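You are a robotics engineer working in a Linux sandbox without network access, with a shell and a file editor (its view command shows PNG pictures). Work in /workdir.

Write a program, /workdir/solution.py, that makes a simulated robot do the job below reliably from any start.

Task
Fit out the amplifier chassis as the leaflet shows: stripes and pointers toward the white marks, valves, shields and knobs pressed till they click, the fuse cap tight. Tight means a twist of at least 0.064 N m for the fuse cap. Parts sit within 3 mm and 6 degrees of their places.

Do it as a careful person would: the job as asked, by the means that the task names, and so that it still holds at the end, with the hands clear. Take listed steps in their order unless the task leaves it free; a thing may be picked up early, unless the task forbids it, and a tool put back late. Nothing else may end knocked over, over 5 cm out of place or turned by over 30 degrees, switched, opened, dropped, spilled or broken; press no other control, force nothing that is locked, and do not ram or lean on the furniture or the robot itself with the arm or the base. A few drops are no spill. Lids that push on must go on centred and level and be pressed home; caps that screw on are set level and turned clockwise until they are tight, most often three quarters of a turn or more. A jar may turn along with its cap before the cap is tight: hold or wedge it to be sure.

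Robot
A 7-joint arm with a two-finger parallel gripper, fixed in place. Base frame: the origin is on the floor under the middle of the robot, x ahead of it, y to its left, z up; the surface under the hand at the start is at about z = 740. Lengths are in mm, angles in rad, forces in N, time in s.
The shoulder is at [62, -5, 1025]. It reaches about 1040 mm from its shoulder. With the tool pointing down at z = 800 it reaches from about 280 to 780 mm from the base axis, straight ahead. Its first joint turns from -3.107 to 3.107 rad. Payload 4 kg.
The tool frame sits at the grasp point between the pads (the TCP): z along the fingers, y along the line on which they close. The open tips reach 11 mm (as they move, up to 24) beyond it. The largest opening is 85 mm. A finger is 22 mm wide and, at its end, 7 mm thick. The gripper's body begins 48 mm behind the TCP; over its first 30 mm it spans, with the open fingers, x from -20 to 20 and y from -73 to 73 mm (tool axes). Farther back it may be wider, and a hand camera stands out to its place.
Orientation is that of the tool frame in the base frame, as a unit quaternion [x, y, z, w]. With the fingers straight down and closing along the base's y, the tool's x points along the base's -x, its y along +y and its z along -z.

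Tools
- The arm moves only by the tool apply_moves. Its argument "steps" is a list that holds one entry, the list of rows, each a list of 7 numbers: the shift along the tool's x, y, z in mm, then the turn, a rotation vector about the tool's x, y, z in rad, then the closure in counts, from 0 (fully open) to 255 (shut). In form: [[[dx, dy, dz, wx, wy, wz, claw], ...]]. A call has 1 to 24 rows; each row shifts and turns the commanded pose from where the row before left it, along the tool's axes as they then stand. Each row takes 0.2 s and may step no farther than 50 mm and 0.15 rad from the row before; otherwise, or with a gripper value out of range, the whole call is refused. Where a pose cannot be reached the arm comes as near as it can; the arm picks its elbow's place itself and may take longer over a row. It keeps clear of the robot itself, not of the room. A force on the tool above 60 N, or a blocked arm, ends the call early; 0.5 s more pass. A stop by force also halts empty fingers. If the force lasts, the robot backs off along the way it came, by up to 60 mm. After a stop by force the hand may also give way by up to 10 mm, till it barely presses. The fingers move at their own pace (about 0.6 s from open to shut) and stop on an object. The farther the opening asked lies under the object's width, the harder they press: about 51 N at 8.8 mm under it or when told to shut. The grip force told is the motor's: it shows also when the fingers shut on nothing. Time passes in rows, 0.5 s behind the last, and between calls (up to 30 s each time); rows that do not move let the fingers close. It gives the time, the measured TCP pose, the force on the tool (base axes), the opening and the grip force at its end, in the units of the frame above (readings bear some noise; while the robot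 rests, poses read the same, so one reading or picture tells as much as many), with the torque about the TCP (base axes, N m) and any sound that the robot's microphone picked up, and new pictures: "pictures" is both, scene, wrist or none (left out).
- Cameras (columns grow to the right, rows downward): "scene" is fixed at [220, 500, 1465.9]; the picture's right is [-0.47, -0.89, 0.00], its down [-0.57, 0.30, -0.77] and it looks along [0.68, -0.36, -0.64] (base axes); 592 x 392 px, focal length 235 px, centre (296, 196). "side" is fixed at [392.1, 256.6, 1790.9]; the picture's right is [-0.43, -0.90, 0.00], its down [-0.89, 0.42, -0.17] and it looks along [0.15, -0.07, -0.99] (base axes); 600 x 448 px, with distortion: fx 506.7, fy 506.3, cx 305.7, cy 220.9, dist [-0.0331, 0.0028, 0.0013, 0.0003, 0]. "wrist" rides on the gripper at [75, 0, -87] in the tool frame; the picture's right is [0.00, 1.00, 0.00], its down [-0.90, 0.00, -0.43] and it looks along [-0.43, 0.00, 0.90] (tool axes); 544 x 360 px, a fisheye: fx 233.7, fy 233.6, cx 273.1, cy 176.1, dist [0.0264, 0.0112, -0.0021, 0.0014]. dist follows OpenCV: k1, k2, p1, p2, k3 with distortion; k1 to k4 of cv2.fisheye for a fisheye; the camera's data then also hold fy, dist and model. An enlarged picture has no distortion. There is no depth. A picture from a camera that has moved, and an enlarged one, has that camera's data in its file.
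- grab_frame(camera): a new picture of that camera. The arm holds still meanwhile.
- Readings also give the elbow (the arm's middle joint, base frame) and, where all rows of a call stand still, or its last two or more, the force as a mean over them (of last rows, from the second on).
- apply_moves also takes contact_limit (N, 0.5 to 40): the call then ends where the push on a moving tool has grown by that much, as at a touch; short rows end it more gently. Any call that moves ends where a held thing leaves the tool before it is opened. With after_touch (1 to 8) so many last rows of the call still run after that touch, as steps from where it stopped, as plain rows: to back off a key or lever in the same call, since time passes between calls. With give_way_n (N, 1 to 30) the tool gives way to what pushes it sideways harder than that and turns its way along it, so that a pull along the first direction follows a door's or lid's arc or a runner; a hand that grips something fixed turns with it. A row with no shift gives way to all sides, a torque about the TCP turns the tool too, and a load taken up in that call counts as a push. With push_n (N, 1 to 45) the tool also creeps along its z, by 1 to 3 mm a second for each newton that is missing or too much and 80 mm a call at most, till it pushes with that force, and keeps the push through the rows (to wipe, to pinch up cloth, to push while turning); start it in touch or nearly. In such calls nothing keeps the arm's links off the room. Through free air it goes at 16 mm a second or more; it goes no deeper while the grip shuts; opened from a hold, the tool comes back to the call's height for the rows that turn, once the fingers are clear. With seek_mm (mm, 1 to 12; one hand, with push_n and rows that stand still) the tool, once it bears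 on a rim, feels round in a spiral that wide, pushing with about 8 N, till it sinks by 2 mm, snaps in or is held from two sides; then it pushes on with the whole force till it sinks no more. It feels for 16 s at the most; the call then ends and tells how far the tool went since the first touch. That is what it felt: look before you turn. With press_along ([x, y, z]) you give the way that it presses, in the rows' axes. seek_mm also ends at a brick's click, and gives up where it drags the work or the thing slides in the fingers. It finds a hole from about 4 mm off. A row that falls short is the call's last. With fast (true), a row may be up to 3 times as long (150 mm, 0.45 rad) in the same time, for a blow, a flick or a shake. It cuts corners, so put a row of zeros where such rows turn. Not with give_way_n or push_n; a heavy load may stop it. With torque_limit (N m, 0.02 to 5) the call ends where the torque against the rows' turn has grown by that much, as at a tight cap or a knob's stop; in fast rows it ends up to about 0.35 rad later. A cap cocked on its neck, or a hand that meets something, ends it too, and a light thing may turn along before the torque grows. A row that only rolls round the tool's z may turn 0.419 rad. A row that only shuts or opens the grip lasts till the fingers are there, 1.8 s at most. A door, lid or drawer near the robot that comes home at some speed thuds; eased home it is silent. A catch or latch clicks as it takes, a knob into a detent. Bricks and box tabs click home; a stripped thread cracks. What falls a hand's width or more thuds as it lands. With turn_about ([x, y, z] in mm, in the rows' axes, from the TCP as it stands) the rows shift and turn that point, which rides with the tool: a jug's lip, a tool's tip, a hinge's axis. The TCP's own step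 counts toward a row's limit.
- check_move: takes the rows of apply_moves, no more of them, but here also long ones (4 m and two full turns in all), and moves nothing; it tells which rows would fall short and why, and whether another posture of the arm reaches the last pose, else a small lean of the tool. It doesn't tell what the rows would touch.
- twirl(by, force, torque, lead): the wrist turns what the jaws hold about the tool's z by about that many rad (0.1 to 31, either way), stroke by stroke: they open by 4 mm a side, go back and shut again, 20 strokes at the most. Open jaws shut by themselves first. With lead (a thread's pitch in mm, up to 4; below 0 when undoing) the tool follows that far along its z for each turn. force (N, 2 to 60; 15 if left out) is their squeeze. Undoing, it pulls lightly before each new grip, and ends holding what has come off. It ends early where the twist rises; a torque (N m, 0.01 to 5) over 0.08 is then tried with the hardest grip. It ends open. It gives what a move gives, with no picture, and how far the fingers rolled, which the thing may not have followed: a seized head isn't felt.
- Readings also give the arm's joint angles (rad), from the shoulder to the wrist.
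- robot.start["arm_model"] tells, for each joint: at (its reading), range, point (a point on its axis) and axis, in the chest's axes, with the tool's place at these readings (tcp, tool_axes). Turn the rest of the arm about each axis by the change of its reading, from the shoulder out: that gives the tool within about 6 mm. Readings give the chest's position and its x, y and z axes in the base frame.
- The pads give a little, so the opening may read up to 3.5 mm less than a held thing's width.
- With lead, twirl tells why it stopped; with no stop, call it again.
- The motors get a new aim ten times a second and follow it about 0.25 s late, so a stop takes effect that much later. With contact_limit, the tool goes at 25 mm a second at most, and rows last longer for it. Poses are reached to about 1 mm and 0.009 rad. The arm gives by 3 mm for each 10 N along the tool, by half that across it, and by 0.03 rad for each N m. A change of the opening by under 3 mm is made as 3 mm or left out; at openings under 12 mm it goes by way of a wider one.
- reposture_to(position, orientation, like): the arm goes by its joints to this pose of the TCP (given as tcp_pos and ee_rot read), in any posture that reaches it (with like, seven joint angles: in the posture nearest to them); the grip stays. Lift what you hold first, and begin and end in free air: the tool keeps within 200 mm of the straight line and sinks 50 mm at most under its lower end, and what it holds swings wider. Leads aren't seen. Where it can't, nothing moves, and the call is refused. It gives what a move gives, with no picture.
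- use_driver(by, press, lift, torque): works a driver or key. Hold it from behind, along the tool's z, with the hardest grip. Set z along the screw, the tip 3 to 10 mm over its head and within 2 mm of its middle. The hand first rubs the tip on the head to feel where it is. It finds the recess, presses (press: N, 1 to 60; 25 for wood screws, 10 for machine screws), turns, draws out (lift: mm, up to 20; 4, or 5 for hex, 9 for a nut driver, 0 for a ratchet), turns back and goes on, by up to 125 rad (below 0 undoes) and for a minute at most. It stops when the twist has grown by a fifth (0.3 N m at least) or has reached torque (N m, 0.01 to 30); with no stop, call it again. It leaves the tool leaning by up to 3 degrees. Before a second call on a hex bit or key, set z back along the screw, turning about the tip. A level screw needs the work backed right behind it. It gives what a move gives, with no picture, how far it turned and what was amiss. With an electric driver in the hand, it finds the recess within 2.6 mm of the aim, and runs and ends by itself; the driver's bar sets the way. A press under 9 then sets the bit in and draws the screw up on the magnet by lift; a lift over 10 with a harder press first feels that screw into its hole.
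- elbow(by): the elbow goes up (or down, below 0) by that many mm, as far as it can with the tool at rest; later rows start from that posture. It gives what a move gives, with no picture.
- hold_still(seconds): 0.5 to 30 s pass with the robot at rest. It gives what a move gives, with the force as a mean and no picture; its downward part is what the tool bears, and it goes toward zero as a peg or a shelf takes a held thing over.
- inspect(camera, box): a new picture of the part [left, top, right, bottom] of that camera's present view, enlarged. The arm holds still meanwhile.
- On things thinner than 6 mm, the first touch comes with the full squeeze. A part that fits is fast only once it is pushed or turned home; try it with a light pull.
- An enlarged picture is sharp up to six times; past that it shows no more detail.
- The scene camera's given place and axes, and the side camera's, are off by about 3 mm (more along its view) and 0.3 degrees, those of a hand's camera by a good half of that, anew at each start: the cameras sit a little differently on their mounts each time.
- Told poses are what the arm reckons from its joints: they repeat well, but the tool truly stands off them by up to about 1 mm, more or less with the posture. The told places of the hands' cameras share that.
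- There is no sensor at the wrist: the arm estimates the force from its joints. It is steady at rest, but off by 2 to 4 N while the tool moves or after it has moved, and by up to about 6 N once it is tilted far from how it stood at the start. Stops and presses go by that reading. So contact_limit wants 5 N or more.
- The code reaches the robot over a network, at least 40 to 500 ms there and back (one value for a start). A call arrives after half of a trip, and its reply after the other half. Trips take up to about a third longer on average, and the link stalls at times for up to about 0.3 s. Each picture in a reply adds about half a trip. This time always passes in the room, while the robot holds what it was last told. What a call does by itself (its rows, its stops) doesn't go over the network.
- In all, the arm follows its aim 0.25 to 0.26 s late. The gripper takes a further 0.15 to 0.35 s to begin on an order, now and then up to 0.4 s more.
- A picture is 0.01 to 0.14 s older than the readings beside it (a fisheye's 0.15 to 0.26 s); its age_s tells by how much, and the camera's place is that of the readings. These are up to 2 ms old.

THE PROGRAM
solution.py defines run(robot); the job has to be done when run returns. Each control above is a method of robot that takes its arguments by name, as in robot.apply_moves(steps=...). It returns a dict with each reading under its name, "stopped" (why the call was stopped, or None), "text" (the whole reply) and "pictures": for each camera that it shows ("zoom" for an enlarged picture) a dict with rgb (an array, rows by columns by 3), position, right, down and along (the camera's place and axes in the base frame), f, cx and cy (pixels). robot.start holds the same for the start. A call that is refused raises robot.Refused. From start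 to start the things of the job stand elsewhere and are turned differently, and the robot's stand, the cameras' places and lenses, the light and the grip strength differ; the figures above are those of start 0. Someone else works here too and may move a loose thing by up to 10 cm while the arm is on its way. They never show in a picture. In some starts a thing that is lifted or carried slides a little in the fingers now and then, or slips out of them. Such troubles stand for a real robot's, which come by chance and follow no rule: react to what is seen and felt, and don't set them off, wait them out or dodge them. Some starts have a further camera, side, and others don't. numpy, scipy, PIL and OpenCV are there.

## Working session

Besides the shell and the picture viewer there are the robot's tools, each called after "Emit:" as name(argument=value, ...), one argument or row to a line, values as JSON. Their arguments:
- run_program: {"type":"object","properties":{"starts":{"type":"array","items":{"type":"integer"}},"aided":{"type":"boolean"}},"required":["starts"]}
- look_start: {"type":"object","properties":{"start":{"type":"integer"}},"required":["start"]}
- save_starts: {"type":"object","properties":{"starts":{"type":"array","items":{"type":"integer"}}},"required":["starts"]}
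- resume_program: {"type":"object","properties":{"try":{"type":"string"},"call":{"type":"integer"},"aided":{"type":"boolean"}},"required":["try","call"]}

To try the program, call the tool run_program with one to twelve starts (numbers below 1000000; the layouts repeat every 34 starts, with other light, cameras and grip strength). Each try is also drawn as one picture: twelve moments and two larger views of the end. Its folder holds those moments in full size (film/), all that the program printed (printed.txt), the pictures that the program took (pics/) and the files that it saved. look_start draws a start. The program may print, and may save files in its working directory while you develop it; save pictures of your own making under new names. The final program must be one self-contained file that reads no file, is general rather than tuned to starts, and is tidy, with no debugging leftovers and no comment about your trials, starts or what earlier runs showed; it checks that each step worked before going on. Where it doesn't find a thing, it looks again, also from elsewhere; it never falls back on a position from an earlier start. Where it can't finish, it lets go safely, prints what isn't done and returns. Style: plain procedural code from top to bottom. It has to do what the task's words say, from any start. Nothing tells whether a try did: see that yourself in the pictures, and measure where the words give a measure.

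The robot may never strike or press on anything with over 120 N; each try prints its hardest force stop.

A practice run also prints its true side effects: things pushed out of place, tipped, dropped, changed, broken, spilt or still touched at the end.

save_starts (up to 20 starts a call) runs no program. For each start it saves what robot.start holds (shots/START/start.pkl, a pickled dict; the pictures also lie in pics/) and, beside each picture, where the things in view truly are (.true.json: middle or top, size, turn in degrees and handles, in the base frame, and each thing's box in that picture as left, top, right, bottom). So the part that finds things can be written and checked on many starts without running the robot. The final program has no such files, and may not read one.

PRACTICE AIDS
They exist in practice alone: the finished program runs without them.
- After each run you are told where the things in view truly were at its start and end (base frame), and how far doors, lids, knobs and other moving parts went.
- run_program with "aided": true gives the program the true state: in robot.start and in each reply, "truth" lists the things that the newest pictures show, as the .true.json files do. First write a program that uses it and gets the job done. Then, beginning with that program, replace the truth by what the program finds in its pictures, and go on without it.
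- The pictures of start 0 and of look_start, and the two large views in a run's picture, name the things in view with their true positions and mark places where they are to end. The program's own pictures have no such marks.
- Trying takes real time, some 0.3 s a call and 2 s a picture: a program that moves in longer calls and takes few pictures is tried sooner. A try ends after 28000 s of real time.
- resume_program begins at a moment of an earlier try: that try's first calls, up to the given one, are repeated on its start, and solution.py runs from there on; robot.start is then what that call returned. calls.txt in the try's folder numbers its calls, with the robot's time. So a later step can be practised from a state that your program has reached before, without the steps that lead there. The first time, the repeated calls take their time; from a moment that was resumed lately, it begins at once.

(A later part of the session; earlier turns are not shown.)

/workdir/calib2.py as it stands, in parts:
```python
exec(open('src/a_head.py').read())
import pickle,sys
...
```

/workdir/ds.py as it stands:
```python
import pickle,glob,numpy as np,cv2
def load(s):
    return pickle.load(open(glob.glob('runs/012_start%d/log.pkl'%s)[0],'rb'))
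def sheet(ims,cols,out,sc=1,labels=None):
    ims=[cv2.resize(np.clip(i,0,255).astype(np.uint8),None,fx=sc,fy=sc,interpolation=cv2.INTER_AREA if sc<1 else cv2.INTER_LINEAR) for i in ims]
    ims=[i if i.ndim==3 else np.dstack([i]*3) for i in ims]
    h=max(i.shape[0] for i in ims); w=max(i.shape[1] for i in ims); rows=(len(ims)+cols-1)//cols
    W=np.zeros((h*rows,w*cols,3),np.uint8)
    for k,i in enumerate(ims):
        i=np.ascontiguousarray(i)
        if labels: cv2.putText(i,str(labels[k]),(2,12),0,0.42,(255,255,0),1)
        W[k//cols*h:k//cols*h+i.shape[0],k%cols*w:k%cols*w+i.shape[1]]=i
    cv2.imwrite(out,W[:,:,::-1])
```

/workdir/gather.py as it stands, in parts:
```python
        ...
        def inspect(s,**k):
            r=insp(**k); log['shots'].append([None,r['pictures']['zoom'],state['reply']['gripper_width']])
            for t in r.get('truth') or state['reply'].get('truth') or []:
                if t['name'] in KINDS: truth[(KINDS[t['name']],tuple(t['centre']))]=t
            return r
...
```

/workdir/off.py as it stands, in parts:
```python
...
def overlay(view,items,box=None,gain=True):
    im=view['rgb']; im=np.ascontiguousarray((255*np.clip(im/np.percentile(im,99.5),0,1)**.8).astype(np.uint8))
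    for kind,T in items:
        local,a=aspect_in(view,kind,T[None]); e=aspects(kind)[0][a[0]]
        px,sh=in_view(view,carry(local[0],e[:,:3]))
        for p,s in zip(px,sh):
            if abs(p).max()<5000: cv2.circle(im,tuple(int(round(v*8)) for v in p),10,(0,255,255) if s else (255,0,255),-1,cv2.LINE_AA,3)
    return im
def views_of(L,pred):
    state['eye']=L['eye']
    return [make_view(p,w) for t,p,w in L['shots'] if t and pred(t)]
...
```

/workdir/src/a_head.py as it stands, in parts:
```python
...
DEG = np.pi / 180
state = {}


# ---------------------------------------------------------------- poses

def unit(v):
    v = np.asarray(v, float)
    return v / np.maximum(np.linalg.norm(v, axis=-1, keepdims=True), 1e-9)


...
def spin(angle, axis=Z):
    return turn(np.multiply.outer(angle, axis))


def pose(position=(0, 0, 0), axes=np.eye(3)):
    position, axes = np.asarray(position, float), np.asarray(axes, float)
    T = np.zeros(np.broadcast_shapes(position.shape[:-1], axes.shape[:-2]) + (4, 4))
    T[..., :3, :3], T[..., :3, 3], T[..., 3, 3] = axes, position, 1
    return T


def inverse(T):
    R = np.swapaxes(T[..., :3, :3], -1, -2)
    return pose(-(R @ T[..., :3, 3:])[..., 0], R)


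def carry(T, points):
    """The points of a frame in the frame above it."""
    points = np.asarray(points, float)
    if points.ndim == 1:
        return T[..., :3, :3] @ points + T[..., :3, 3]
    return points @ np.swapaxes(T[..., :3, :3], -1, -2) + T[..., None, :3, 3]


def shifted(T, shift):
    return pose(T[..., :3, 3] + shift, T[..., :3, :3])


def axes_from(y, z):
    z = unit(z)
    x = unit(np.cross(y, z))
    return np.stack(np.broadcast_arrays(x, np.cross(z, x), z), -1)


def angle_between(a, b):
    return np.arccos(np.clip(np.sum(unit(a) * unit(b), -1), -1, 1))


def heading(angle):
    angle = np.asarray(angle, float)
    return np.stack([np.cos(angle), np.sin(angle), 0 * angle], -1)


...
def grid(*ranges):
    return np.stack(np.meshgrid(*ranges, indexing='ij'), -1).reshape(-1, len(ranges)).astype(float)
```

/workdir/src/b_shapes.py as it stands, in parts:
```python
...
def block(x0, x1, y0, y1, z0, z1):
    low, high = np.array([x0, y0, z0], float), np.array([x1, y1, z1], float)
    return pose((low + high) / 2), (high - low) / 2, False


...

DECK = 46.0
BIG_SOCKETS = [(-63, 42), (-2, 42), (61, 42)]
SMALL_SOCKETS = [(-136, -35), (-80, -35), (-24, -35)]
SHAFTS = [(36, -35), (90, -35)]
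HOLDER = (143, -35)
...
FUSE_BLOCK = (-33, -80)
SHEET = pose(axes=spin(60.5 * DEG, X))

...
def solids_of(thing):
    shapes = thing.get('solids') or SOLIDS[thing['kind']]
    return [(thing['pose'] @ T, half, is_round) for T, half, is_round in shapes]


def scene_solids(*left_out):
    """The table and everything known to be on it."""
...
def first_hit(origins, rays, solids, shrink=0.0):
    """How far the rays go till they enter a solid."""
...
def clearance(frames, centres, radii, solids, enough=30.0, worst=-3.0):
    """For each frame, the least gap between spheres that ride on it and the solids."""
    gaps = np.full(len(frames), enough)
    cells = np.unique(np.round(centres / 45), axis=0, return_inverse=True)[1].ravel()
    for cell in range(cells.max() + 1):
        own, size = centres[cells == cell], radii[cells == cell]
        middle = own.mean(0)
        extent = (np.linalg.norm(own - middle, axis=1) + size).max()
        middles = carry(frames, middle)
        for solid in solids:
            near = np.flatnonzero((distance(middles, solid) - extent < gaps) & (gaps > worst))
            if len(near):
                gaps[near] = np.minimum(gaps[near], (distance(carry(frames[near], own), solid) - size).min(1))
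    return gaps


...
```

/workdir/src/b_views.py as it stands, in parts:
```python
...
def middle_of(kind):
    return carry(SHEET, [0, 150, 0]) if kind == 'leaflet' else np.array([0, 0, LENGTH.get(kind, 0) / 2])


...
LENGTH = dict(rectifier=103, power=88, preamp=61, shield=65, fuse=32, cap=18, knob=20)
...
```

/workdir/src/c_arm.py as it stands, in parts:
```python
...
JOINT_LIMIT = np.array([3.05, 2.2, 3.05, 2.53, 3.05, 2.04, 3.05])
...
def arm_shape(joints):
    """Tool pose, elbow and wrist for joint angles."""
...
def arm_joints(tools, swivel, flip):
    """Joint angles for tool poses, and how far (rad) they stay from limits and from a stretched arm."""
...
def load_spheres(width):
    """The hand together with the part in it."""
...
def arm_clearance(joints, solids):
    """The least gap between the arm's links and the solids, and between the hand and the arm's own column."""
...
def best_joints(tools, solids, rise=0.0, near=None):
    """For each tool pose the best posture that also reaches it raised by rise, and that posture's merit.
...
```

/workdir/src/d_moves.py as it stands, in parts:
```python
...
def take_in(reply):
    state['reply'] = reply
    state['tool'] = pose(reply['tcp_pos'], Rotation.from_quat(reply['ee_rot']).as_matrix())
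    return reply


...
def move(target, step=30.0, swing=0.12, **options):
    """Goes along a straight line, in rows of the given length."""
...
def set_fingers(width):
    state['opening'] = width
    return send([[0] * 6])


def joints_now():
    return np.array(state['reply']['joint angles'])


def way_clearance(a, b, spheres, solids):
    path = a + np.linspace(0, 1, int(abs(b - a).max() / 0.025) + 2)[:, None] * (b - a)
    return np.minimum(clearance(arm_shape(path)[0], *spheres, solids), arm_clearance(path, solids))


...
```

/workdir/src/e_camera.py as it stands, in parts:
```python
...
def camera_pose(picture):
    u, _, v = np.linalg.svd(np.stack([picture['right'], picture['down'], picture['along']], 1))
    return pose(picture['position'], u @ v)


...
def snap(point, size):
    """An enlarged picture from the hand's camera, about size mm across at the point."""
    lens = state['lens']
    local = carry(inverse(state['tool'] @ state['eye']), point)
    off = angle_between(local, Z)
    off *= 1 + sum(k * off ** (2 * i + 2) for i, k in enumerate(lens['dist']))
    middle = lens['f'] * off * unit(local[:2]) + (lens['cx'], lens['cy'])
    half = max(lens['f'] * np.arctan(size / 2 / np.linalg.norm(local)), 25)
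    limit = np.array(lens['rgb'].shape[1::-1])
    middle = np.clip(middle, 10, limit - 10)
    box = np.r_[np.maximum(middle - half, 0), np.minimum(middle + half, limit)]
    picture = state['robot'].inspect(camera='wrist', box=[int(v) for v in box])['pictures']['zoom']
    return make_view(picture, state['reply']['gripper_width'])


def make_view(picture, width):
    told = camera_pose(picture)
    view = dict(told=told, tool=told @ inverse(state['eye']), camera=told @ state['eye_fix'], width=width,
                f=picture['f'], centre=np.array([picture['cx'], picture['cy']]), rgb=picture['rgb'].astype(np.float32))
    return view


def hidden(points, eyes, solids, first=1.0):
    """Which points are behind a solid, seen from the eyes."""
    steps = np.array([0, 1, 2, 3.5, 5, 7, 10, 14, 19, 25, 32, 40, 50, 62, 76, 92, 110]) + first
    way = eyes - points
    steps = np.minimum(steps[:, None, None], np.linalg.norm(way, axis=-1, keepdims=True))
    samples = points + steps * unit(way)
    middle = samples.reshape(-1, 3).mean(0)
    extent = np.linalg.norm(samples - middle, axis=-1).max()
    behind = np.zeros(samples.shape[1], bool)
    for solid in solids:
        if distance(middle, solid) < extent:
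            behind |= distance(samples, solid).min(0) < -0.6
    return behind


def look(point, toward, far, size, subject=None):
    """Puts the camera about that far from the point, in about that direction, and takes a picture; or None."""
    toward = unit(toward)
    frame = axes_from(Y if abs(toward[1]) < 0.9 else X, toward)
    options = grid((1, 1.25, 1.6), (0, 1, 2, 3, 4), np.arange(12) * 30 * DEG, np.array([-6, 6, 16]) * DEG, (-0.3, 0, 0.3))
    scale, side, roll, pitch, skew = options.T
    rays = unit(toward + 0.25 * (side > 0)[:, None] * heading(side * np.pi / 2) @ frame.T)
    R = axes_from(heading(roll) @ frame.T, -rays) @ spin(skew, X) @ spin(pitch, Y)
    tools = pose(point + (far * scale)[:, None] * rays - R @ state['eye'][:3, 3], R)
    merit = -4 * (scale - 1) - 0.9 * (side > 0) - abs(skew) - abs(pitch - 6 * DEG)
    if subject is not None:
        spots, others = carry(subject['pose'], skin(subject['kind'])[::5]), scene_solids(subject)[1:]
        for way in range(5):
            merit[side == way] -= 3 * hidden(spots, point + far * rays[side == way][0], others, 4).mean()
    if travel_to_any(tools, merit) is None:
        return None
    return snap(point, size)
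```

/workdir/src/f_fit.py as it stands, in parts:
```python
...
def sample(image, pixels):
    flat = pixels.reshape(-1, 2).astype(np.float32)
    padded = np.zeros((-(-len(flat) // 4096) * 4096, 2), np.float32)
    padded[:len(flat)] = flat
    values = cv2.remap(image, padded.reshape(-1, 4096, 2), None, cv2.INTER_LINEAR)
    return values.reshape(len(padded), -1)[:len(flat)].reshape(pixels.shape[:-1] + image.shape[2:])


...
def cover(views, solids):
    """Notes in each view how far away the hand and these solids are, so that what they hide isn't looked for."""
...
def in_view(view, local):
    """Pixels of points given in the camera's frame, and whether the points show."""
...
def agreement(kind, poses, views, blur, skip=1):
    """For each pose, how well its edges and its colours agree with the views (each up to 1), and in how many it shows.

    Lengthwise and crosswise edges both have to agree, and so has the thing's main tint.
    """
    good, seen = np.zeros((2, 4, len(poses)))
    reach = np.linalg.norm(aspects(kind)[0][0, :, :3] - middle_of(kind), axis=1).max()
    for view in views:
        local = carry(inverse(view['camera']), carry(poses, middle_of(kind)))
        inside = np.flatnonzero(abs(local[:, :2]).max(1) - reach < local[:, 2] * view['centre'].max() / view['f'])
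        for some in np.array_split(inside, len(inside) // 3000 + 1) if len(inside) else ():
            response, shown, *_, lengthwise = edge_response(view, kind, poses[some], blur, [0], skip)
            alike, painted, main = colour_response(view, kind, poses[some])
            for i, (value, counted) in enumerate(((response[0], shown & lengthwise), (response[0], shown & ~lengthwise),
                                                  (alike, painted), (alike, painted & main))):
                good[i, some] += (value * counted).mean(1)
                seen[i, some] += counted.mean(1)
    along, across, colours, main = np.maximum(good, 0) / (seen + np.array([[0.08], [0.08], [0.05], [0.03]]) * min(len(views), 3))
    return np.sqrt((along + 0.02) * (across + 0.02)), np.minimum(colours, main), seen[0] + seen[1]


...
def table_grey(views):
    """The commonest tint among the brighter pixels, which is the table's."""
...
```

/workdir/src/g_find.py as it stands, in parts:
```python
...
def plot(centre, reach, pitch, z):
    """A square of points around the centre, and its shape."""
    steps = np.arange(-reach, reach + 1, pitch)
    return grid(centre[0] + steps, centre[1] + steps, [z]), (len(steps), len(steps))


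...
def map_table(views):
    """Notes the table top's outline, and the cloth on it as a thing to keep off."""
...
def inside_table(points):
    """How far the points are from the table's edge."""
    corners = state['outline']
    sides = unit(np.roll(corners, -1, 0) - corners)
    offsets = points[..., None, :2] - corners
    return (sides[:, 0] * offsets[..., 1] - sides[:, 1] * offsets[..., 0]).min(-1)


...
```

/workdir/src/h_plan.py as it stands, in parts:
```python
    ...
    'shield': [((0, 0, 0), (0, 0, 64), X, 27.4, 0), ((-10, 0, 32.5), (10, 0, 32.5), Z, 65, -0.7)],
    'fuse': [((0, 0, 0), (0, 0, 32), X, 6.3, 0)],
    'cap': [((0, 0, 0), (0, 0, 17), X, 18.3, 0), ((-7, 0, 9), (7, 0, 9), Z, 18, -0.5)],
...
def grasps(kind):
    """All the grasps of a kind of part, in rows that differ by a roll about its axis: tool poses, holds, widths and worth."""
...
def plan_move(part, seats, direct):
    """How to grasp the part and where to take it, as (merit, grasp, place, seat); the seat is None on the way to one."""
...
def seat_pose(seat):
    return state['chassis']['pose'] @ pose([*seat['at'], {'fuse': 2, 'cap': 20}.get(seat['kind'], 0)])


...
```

```bash
cd /workdir; cat > t6.py <<'E'
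exec(open('/workdir/off.py').read())
F={**pickle.load(open('tmp/f1.pkl','rb')),**pickle.load(open('tmp/f2.pkl','rb'))}
SEATS=[dict(kind=k,at=a) for k,a in zip(['power','power','rectifier']+['preamp']*3+['shield']*3+['fuse','cap','knob','knob'],BIG_SOCKETS+SMALL_SOCKETS*2+[HOLDER]*2+SHAFTS)]
for s in map(int,sys.argv[1:]):
    L=load(s); state['eye_fix']=F[s]['eye_fix']; th=F[s]['things']; state.update(th); state['things']=list(th.values())
    V=views_of(L,lambda t:t[0] in('rack','board','chassis','wide')); state['grey']=table_grey(V)
    cover(V,scene_solids()[1:]); map_table(V)
    pts=plot(th['chassis']['pose'][:3,3],600,20,740)[0]; state['bare']=pts[inside_table(pts)>40]
    parts=[]
    for (k,c),t in L['truth'].items():
        if k not in HOLDS: continue
        R=spin(t['yaw']*DEG)
        if (k,c) in F[s]['parts']: T=F[s]['parts'][(k,c)]
        elif t['tilt']==0: T=pose(np.array(c)-LENGTH[k]/2*Z+(3.3*R[:,1]-.8*Z)*(k=='knob'),R)
        else: T=pose(c,R@spin(90*DEG,Y))@pose(-middle_of(k))
        parts.append(dict(kind=k,pose=T,tilt=t['tilt']))
    state['things']+=parts; out=''
    for group in(('rectifier','power'),('preamp',),('shield',),('fuse',),('cap',),('knob',)):
        free=[x for x in SEATS if x['kind'] in group]
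        for p in sorted([p for p in parts if p['kind'] in group],key=lambda p:-p['tilt']):
            seats=[x for x in free if x['kind']==p['kind']]; t0=time.time(); out+=' | %s%d'%(p['kind'][:3],p['tilt'])
            for step in range(3):
                m=plan_move(p,seats,True) or plan_move(p,seats,False)
                if m is None: out+=' STUCK'; break
                G=grasps(p['kind'])['tool'][m[1]]; out+=' %s a%d m%.1f'%('->' if m[3] else 'rest',np.degrees(angle_between(-G[:3,2],Z)).round(),m[0]); p['pose']=m[2]
                if m[3]: break
            seat=m[3] if m and m[3] else seats[0]; p['pose']=seat_pose(seat); free=[x for x in free if x is not seat]; out+=' %.0fs'%(time.time()-t0)
    print(s,out,flush=True)
E
export OMP_NUM_THREADS=1 OPENBLAS_NUM_THREADS=1; (timeout 500 python3 t6.py 68 69 70 71 72 73 > tmp/a.txt 2>&1 & timeout 500 python3 t6.py 74 75 76 77 78 79 > tmp/b.txt 2>&1; wait); cat tmp/a.txt tmp/b.txt
```

```text
68  | pow91 STUCK 1s | pow0 -> a15 m2.2 1s | rec0 -> a30 m1.7 1s | pre48 -> a45 m1.8 2s | pre0 -> a15 m2.2 2s | pre0 -> a0 m2.3 1s | shi90 -> a75 m0.9 4s | shi90 -> a90 m-1.4 2s | shi78 -> a60 m1.1 2s | fus0 STUCK 5s | cap0 -> a15 m0.0 2s | kno35 -> a30 m1.2 2s | kno24 -> a15 m1.2 1s
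69  | pow92 -> a30 m0.5 2s | pow0 -> a30 m1.8 1s | rec0 -> a15 m1.8 1s | pre90 -> a75 m-0.3 2s | pre0 -> a15 m2.2 2s | pre0 -> a0 m2.3 1s | shi90 -> a90 m-2.0 3s | shi90 -> a45 m1.1 2s | shi90 rest a75 m3.9 -> a0 m1.9 22s | fus0 STUCK 6s | cap88 -> a90 m-1.0 1s | kno27 -> a15 m1.6 1s | kno0 -> a15 m1.0 1s
70  | pow0 -> a0 m2.3 2s | pow0 -> a15 m2.2 1s | rec0 -> a15 m1.8 1s | pre90 rest a90 m-2.4 -> a15 m1.2 18s | pre0 -> a0 m2.3 2s | pre0 -> a0 m2.3 1s | shi104 -> a90 m-0.5 3s | shi90 -> a75 m0.6 3s | shi90 -> a30 m1.0 1s | fus0 STUCK 5s | cap88 STUCK 1s | kno102 STUCK 1s | kno0 -> a15 m1.6 1s
71  | pow0 -> a0 m2.3 2s | pow0 -> a0 m2.3 1s | rec0 -> a0 m2.0 1s | pre90 STUCK 1s | pre0 -> a0 m2.3 2s | pre0 -> a0 m2.3 1s | shi90 -> a60 m0.7 3s | shi90 -> a30 m1.0 3s | shi90 -> a45 m0.7 2s | fus0 STUCK 5s | cap90 rest a90 m-0.2 -> a30 m0.3 13s | kno0 -> a15 m1.6 1s | kno0 -> a15 m1.2 1s
72  | pow92 -> a75 m-0.3 2s | rec87 rest a90 m2.9 -> a0 m2.0 12s | pow0 -> a30 m2.1 1s | pre90 -> a90 m-0.3 2s | pre0 -> a15 m2.2 2s | pre0 -> a0 m2.3 1s | shi90 -> a75 m0.9 3s | shi90 -> a15 m1.6 3s | shi90 -> a75 m0.9 2s | fus0 STUCK 5s | cap0 -> a0 m1.4 1s | kno102 rest a30 m0.4 -> a30 m1.7 32s | kno0 -> a15 m1.2 1s
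73  | pow92 rest a90 m-3.8 -> a60 m-0.1 18s | pow0 -> a15 m2.2 1s | rec0 -> a0 m2.0 1s | pre90 -> a90 m0.0 2s | pre0 -> a0 m2.3 2s | pre0 -> a15 m2.2 1s | shi90 -> a90 m-1.5 3s | shi90 -> a60 m-0.8 3s | shi0 -> a15 m1.7 2s | fus0 STUCK 7s | cap87 rest a90 m-0.8 -> a30 m0.3 12s | kno108 STUCK 1s | kno0 -> a15 m1.1 1s
74  | pow0 -> a15 m2.2 2s | pow0 -> a30 m1.7 1s | rec0 -> a15 m1.8 1s | pre0 -> a15 m2.2 2s | pre0 -> a0 m2.3 2s | pre0 -> a0 m2.3 1s | shi100 -> a75 m0.2 3s | shi90 -> a15 m1.1 2s | shi90 -> a45 m0.8 1s | fus0 STUCK 5s | cap0 -> a0 m1.1 1s | kno102 rest a105 m-0.8 rest a75 m0.7 -> a15 m1.6 63s | kno0 -> a15 m1.2 1s
75  | pow91 STUCK 1s | pow0 -> a15 m2.2 1s | rec0 -> a15 m1.8 1s | pre90 rest a90 m-0.8 -> a15 m1.2 18s | pre0 -> a0 m2.3 2s | pre0 -> a0 m2.3 1s | shi100 -> a60 m1.0 3s | shi90 -> a75 m0.9 2s | shi90 rest a120 m1.9 -> a15 m1.5 23s | fus0 STUCK 6s | cap0 -> a0 m1.6 1s | kno0 -> a15 m1.5 1s | kno0 -> a15 m1.0 1s
76  | pow0 -> a0 m2.3 3s | pow0 -> a15 m2.2 1s | rec0 -> a15 m1.8 1s | pre0 -> a0 m2.3 3s | pre0 -> a0 m2.3 2s | pre0 -> a0 m2.3 1s | shi90 -> a30 m1.0 3s | shi80 -> a75 m0.9 2s | shi80 -> a60 m1.0 1s | fus0 STUCK 5s | cap0 -> a0 m1.3 1s | kno0 -> a15 m1.6 1s | kno0 -> a15 m1.2 1s
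77  | pow92 STUCK 1s | pow0 -> a60 m1.8 1s | rec0 -> a15 m1.8 1s | pre0 -> a15 m2.2 2s | pre0 -> a0 m2.3 2s | pre0 -> a0 m2.3 1s | shi102 -> a15 m1.5 4s | shi90 -> a75 m0.8 2s | shi90 -> a30 m1.0 1s | fus0 STUCK 5s | cap88 -> a90 m-0.9 1s | kno0 -> a15 m1.6 1s | kno0 -> a15 m1.2 1s
78  | pow0 -> a0 m2.3 2s | pow0 -> a0 m2.3 2s | rec0 -> a15 m1.8 1s | pre0 -> a0 m2.3 2s | pre0 -> a15 m2.2 2s | pre0 -> a0 m2.3 2s | shi90 -> a75 m0.9 3s | shi90 -> a60 m0.7 2s | shi90 rest a105 m0.9 -> a30 m1.0 21s | fus0 STUCK 6s | cap88 -> a60 m-1.8 1s | kno30 -> a15 m1.2 1s | kno0 rest a15 m1.0 -> a45 m-1.2 30s
79  | pow93 -> a15 m-0.3 2s | pow0 -> a30 m1.6 1s | rec0 -> a15 m1.8 1s | pre90 STUCK 1s | pre90 -> a90 m0.4 2s | pre0 -> a0 m2.3 1s | shi90 -> a75 m0.9 3s | shi90 -> a15 m0.7 2s | shi90 -> a75 m0.9 1s | fus0 STUCK 5s | cap0 -> a0 m1.6 1s | kno0 -> a15 m1.3 1s | kno0 -> a15 m1.1 1s
```

```bash
cd /workdir; python3 - <<'E'
s=open('src/h_plan.py').read()
s=s.replace("'fuse': [((0, 0, 0), (0, 0, 32), X, 6.3, 0)],","'fuse': [((0, 0, 20), (0, 0, 32), X, 6.3, 0), ((0, 0, 0), (0, 0, 20), X, 6.3, -1)],")
open('src/h_plan.py','w').write(s)
E
cat > t7.py <<'E'
exec(open('/workdir/off.py').read())
F={**pickle.load(open('tmp/f1.pkl','rb')),**pickle.load(open('tmp/f2.pkl','rb'))}
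ims=[];lab=[]
for s,kk,tl in((68,'power',91),(70,'cap',88),(70,'knob',102),(71,'preamp',90),(73,'knob',108),(75,'power',91),(77,'power',92),(79,'preamp',90)):
    L=load(s); state['eye_fix']=F[s]['eye_fix']
    for (k,c),t in L['truth'].items():
        if k==kk and t['tilt']==tl:
            V=views_of(L,lambda t:t[:2]==(k,c)); cover(V,[]); T=F[s]['parts'][(k,c)]
            v=max(V,key=lambda v:-v['camera'][2,2]); ims.append(overlay(v,[(k,T)])); lab.append('%d %s r%d %s'%(s,k,np.hypot(*c[:2]),(inverse(F[s]['things']['chassis']['pose'])@T)[:3,3].round()))
sheet(ims,5,'tmp/stuck.png',.55,lab)
E
export OMP_NUM_THREADS=1 OPENBLAS_NUM_THREADS=1; python3 t7.py
```

```text
(no output)
```

View /workdir/tmp/stuck.png

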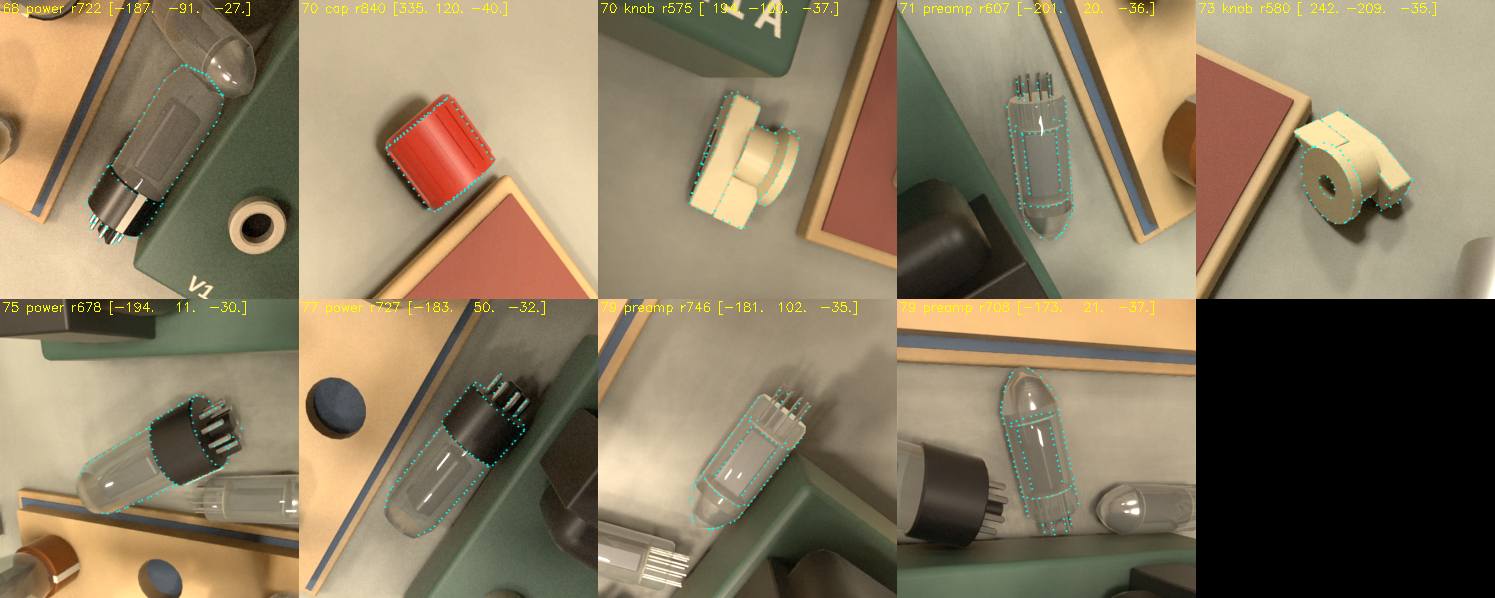

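```bash
cd /workdir
cat > t8.py <<'E'
exec(open('/workdir/off.py').read())
F={**pickle.load(open('tmp/f1.pkl','rb')),**pickle.load(open('tmp/f2.pkl','rb'))}
ims=[];lab=[]
for s in range(68,80):
    L=load(s); state['eye_fix']=F[s]['eye_fix']
    for (k,c),T in F[s]['parts'].items():
        if k in('power','rectifier'):
            V=views_of(L,lambda t:t[:2]==(k,c)); state['grey']=table_grey(V); cover(V,sum([solids_of(F[s]['things'][n]) for n in('chassis','rack')],[]))
            a,z=np.meshgrid(np.arange(0,360,1.5)*DEG,np.arange(36,6,-.6)); out=heading(a)@T[:3,:3].T; P=carry(T,15.9*heading(a)+z[...,None]*Z); row=[]
            for v in V:
                px,sh=in_view(v,carry(inverse(v['camera']),P)); face=np.sum(out*unit(v['camera'][:3,3]-P),-1)
                im=255*np.clip(sample(v['rgb'],px)/np.percentile(v['rgb'],99),0,1)**.7; im[~sh|(face<0.05)]=(0,0,120); row.append(im)
            while len(row)<3: row.append(0*im)
            ims.append(np.pad(np.vstack(row),((0,6),(0,6),(0,0)))); lab.append('%d %s %d'%(s,k[:3],np.degrees(np.arccos(T[2,2]))))
sheet(ims,5,'tmp/stripe.png',1.15,lab)
E
export OMP_NUM_THREADS=1 OPENBLAS_NUM_THREADS=1; python3 t8.py
```

```text
(no output)
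```

View /workdir/tmp/stripe.png

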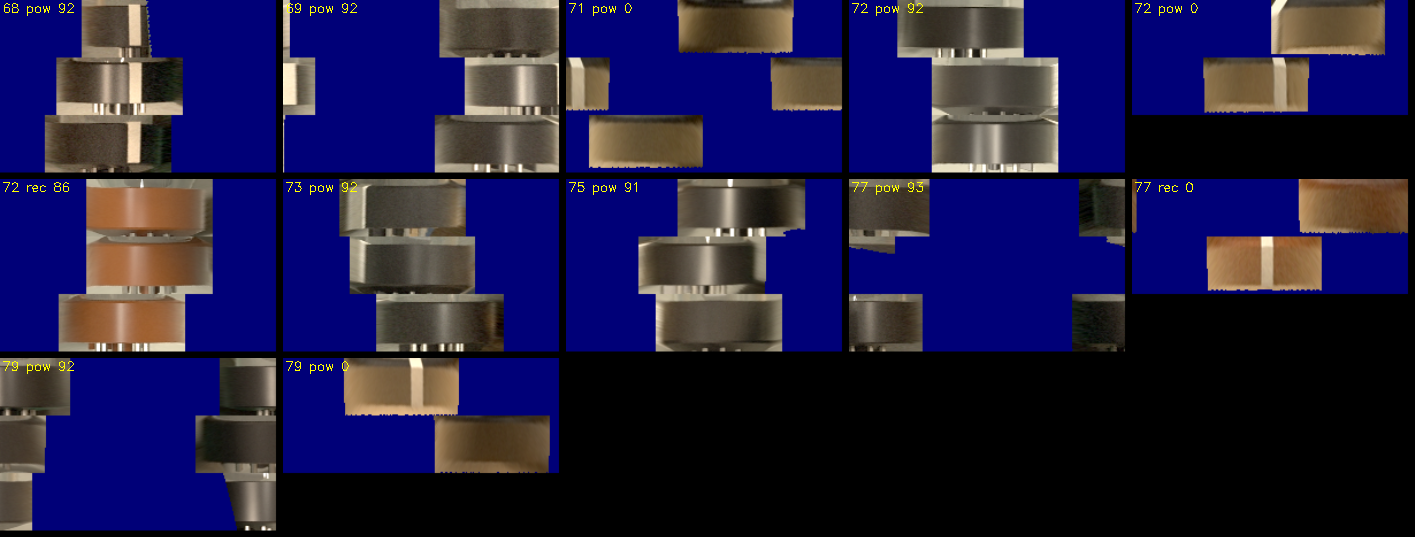

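```bash
cd /workdir
python3 - <<'E'
import re
def sub(f,a,b,n=1):
    s=open(f).read(); assert a in s,(f,a); open(f,'w').write(s.replace(a,b,n))
sub('src/b_shapes.py','DECK = 46.0','DECK = 47.0')
sub('src/a_head.py','state = {}\n','''state = {}


class Trouble(Exception):
    """A step didn't go as planned."""
''')
sub('src/f_fit.py','''    return np.sqrt((along + 0.02) * (across + 0.02)), np.minimum(colours, main), seen[0] + seen[1]''',
'''    mirrors_ground = (kind in ('power', 'shield')) & (abs(poses[:, 2, 2]) > 0.95)
    return np.sqrt((along + 0.02) * (across + 0.02)), np.maximum(np.minimum(colours, main), 0.5 * mirrors_ground), seen[0] + seen[1]''')
s=open('src/e_camera.py').read()
s=s[:s.index('def make_view')]+'''def make_view(picture, width):
    told = camera_pose(picture)
    return dict(told=told, tool=told @ inverse(state['eye']), camera=told @ state['eye_fix'], width=width,
                f=picture['f'], centre=np.array([picture['cx'], picture['cy']]), rgb=picture['rgb'].astype(np.float32))


WAYS = np.array([Z] + [np.sin(polar) * heading(bearing + 3 * polar) + np.cos(polar) * Z
                       for polar, bearing in grid(np.array([16, 31, 45, 58]) * DEG, np.arange(12) * 30 * DEG)])


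def outlooks(spots, solids, earlier, polar):
    """How good each way of looking at these spots is: unhindered, about polar off the vertical, unlike the earlier views."""
    rays = np.broadcast_to(WAYS[:, None], (len(WAYS), len(spots), 3))
    merit = -6 * np.isfinite(first_hit(spots, rays, solids)).mean(1) - 2 * abs(angle_between(WAYS, Z) - polar)
    for view in earlier:
        merit -= 3.5 * np.maximum(1 - angle_between(WAYS, view['camera'][:3, 3] - spots.mean(0)) / (1.7 * polar + 0.1), 0)
    return merit


def look(point, far, size, wish):
    """Takes a picture of the point from about that far away, along the best of the ways that the arm can take; or None."""
    way, scale, roll, pitch, skew = grid(np.argsort(-wish)[:32], (1, 1.25, 1.6), np.arange(8) * 45 * DEG,
                                         (-3 * DEG, 11 * DEG), (-0.35, 0, 0.35)).T
    rays = WAYS[way.astype(int)]
    axes = axes_from(heading(roll), -rays) @ spin(skew, X) @ spin(pitch, Y)
    tools = pose(point + (far * scale)[:, None] * rays - axes @ state['eye'][:3, 3], axes)
    merit = wish[way.astype(int)] - 3.5 * (scale - 1) - abs(skew) - (0.4 + 6 * max(size / far - 0.6, 0)) * (pitch < 0)
    if size > 200 and state['held'] is None and state['opening'] < 85:
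        set_fingers(85)
    return snap(point, size) if travel_to_any(tools, merit) else None


def look_round(spots, far, size, count, polar, solids, extra=0.0):
    """Pictures of the spots from several sides."""
    views = []
    for _ in range(count):
        view = look(spots.mean(0), far, size, outlooks(spots, solids, views, polar) + extra)
        if view is None:
            break
        views.append(view)
    return views
'''
s=s.replace('''    picture = state['robot'].inspect(camera='wrist', box=[int(v) for v in box])['pictures']['zoom']
    return make_view(picture,''','''    reply = state['robot'].inspect(camera='wrist', box=[int(v) for v in box])
    state['heard'] += str(reply.get('heard', ''))
    return make_view(reply['pictures']['zoom'],''')
open('src/e_camera.py','w').write(s)

s=open('src/d_moves.py').read()
s=s.replace("""    state['reply'] = reply
""","""    state['reply'] = reply
    state['heard'] += str(reply.get('heard', ''))
""")
s=s[:s.index('def way_clearance')]+'''def joints_like(tools, joints):
    """The joint angles, and their slack, for tool poses near a posture."""
    return arm_joints(tools.reshape(-1, 4, 4), joints[2], np.sign(joints[5]))


def check_hold():
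    part = state['held']
    if part is not None and state['reply']['gripper_width'] < 0.75 * state['hold width'] - 2:
        state['held'] = None
        lose(part, state['tool'][:3, 3])
        raise Trouble('the %s slipped out of the fingers' % part['kind'])


def canopy():
    """The space in which parts might stand unnoticed."""
    solids = [block(-2000, 2000, -2000, 2000, 0, state['table'] + state['headroom'])]
    if state['rack']['pose'] is not None and any(part['pose'] is None for part in state['parts'] if part['kind'] in VALVES):
        solids += [(state['rack']['pose'] @ T, half, is_round) for T, half, is_round in [block(-55, 55, -90, 90, 0, 115)]]
    return solids


def raised_joints(joints, rise):
    """The posture with the wrist that much higher, and drawn in where the arm is too short for it."""
    tool, _, wrist = arm_shape(joints)
    reach = wrist[0] + rise * Z - state['shoulder']
    longest = max(715, np.linalg.norm(wrist[0] - state['shoulder']))
    flat = np.hypot(reach[0], reach[1])
    pull = min(0, np.sqrt(max(longest ** 2 - reach[2] ** 2, 0)) - flat)
    raised = joints.copy()
    tool = shifted(tool, rise * Z + pull * unit(reach * (1, 1, 0)))
    options = [arm_joints(tool, joints[2], flip)[0][0] for flip in (1, -1)]
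    option = min(options, key=lambda q: abs(q - joints).sum())
    raised[:4] = option[:4]
    if abs(option - joints).max() < 1.2:
        raised = option
    return np.clip(raised, 0.03 - JOINT_LIMIT, JOINT_LIMIT - 0.03)


def plan_way(goal):
    """Postures that lead to the goal through free air, or None."""
    spheres, start = load_spheres(state['reply']['gripper_width']), joints_now()

    def is_free(route, solids, least):
        path = np.vstack([a + np.linspace(0, 1, int(abs(b - a).max() / 0.025) + 2)[:, None] * (b - a) for a, b in zip(route, route[1:])])
        tools = arm_shape(path)[0]
        gaps = np.minimum(clearance(tools, *spheres, solids, worst=-np.inf), arm_clearance(path, solids))
        need = [gaps[end] - 2 + 0.25 * np.linalg.norm((tools - tools[end])[:, :2, 3], axis=1) for end in (0, -1)]
        return (gaps >= np.minimum(np.minimum(*need), least)).all()

    routes = [[start, goal]]
    for rise in (50, 110, 190, 300, 420):
        up, over = raised_joints(start, rise), raised_joints(goal, rise)
        routes += [[start, up, goal], [start, over, goal], [start, up, over, goal]]
    return next((route for route in routes if is_free(route, canopy(), 5) and is_free(route, scene_solids(), 22)), None)


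def travel(target, joints):
    """Takes the tool through free air to a pose, in the given posture. Tells whether it got there."""
    route = plan_way(joints)
    if route is None:
        return False
    stops = []
    for a, b in zip(route, route[1:]):
        n = int(abs((b - a) * (1, 1, 0.7, 1, 0.7, 1, 0.3)).max() / 1.3) + 1
        stops += [a + (b - a) * (i + 1) / n for i in range(n)]
    for stop in stops:
        T = target if stop is stops[-1] else arm_shape(stop)[0][0]
        try:
            take_in(state['robot'].reposture_to(position=T[:3, 3].tolist(), like=stop.tolist(),
                                                orientation=Rotation.from_matrix(T[:3, :3]).as_quat().tolist()))
        except state['robot'].Refused:
            return False
        check_hold()
        if state['reply']['stopped']:
            return False
    return np.linalg.norm(state['tool'][:3, 3] - target[:3, 3]) < 6


def travel_to_any(tools, merit):
    """Goes to the best of these tool poses that can be reached, well clear of everything. Tells whether there was one."""
    solids, spheres = scene_solids() + canopy(), load_spheres(state['reply']['gripper_width'])
    joints, ease = best_joints(tools, solids, 0, joints_now())
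    order = np.argsort(-merit - ease)[:np.isfinite(ease).sum()]
    for some in np.array_split(order, len(order) // 300 + 1):
        for i in some[clearance(tools[some], *spheres, solids, 16.0) > 15][:30:5]:
            if travel(tools[i], joints[i]):
                return True
    return False


def clear_of(tool, joints, way, least):
    """The nearest pose along a way from the tool's at which the hand is well clear, or the farthest that the arm reaches."""
    tools = shifted(tool, np.arange(0, least + 130, 10)[:, None] * way)
    postures, slack = joints_like(tools, joints)
    fine = (slack > min(0.02, slack[0] - 0.01)) & (abs(postures - postures[0]).max(1) < 1.2)
    count = max(np.cumprod(fine).sum(), 2)
    gaps = clearance(tools[:count], *load_spheres(state['opening'] or state['hold width']), scene_solids())
    clear = np.flatnonzero((gaps > 24) & (10 * np.arange(count) >= least))
    i = clear[0] if len(clear) else count - 1
    return tools[i], postures[i]


def go_near(tool, way, least):
    """Goes through free air to where a straight move against that way leads to the tool pose."""
    joints, ease = best_joints(tool[None], scene_solids(), 30, joints_now())
    if not np.isfinite(ease[0]) or not travel(*clear_of(tool, joints[0], way, least)):
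        raise Trouble('no free way for the arm')


def withdraw(way, least):
    move(clear_of(state['tool'], joints_now(), way, least)[0], step=15)
    check_hold()


def settle(target):
    """Goes to a pose as exactly as the arm can, ready to stop at a touch. Tells whether it got there."""
    for _ in range(3):
        if np.linalg.norm(state['tool'][:3, 3] - target[:3, 3]) > 0.35 and move(target, step=5, contact_limit=9)['stopped']:
            check_hold()
            break
    return np.linalg.norm(state['tool'][:3, 3] - target[:3, 3]) < 2.5
'''
open('src/d_moves.py','w').write(s)
sub('src/b_shapes.py',"SHEET = pose(","VALVES = ('rectifier', 'power', 'preamp')\nSHEET = pose(")
sub('src/b_shapes.py',"""    gaps = np.full(len(frames), enough)
    cells""","""    gaps = np.full(len(frames), enough)
    if not len(frames):
        return gaps
    cells""")
E
cat > t9.py <<'E'
exec(open('/workdir/off.py').read())
F={**pickle.load(open('tmp/f1.pkl','rb')),**pickle.load(open('tmp/f2.pkl','rb'))}
def stripe_signs(view, place):
    out = heading(np.arange(144) * 2.5 * DEG)
    points = carry(place, 16.1 * out + np.arange(14, 30, 1.5)[:, None, None] * Z)
    pixels, shown = in_view(view, carry(inverse(view['camera']), points))
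    eye = carry(inverse(place), view['camera'][:3, 3])
    facing = (out @ unit(eye * (1, 1, 0)) > 0.35) & (shown.mean(0) > 0.45)
    light = np.sum(np.log(sample(view['rgb'], pixels)[..., 2] + 10) * shown, 0) / np.maximum(shown.sum(0), 1)
    at = lambda steps: np.roll(light, -steps)
    signs = [at(2 * side) - at(4 * side) + at(2*side) - at(5*side) - abs(light - at(2 * side)) - abs(at(5 * side) - at(7 * side)) for side in (1, -1)]
    return np.minimum(*signs) * facing, light*facing
for s in range(68,80):
    L=load(s); state['eye_fix']=F[s]['eye_fix']
    for (k,c),T in F[s]['parts'].items():
        if k in('power','rectifier'):
            V=views_of(L,lambda t:t[:2]==(k,c)); state['grey']=table_grey(V); cover(V,sum([solids_of(F[s]['things'][n]) for n in('chassis','rack')],[]))
            o='%d %s %d'%(s,k[:3],np.degrees(np.arccos(T[2,2])))
            for v in V:
                g,l=stripe_signs(v,T); o+=' | %.2f@%d'%(g.max(),g.argmax()*2.5)
                if g.max()>.4 and T[2,2]>.9: print(np.roll(l,8-g.argmax())[:17])
            print(o)
E
export OMP_NUM_THREADS=1 OPENBLAS_NUM_THREADS=1; python3 t9.py
```

```text
68 pow 92 | 2.47@175 | 1.36@175 | 2.81@172
69 pow 92 | 0.21@217 | 1.56@5 | 0.34@292
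[3.25 3.26 3.26 3.29 3.4  4.15 4.2  4.21 4.22 4.21 4.23 3.88 3.28 3.39 3.41 3.41 3.43]
71 pow 0 | -0.00@0 | 1.67@15 | 0.11@40
72 pow 92 | 0.17@162 | 0.07@182 | 0.36@192
[3.25 3.29 3.28 3.32 3.36 4.   4.07 4.08 4.1  4.13 4.15 3.78 3.16 3.39 3.45 3.41 3.44]
72 pow 0 | 0.09@315 | 1.42@192
72 rec 86 | 0.18@167 | 0.17@180 | 0.21@155
73 pow 92 | 0.47@97 | 0.23@170 | 0.31@207
75 pow 91 | 0.53@212 | 0.35@182 | 0.05@177
77 pow 93 | 0.02@327 | 0.00@0 | 0.32@27
[3.44 3.45 3.45 3.44 3.43 3.76 4.46 4.46 4.47 4.46 4.47 4.36 3.21 3.32 3.3  3.29 3.34]
77 rec 0 | -0.00@2 | 2.04@175
79 pow 92 | 0.40@355 | 0.07@340 | 0.38@327
[3.48 3.48 3.5  3.49 3.5  3.56 4.45 4.43 4.43 4.44 4.43 4.43 3.55 3.52 3.56 3.54 3.58]
79 pow 0 | 1.78@172 | 0.00@0
```

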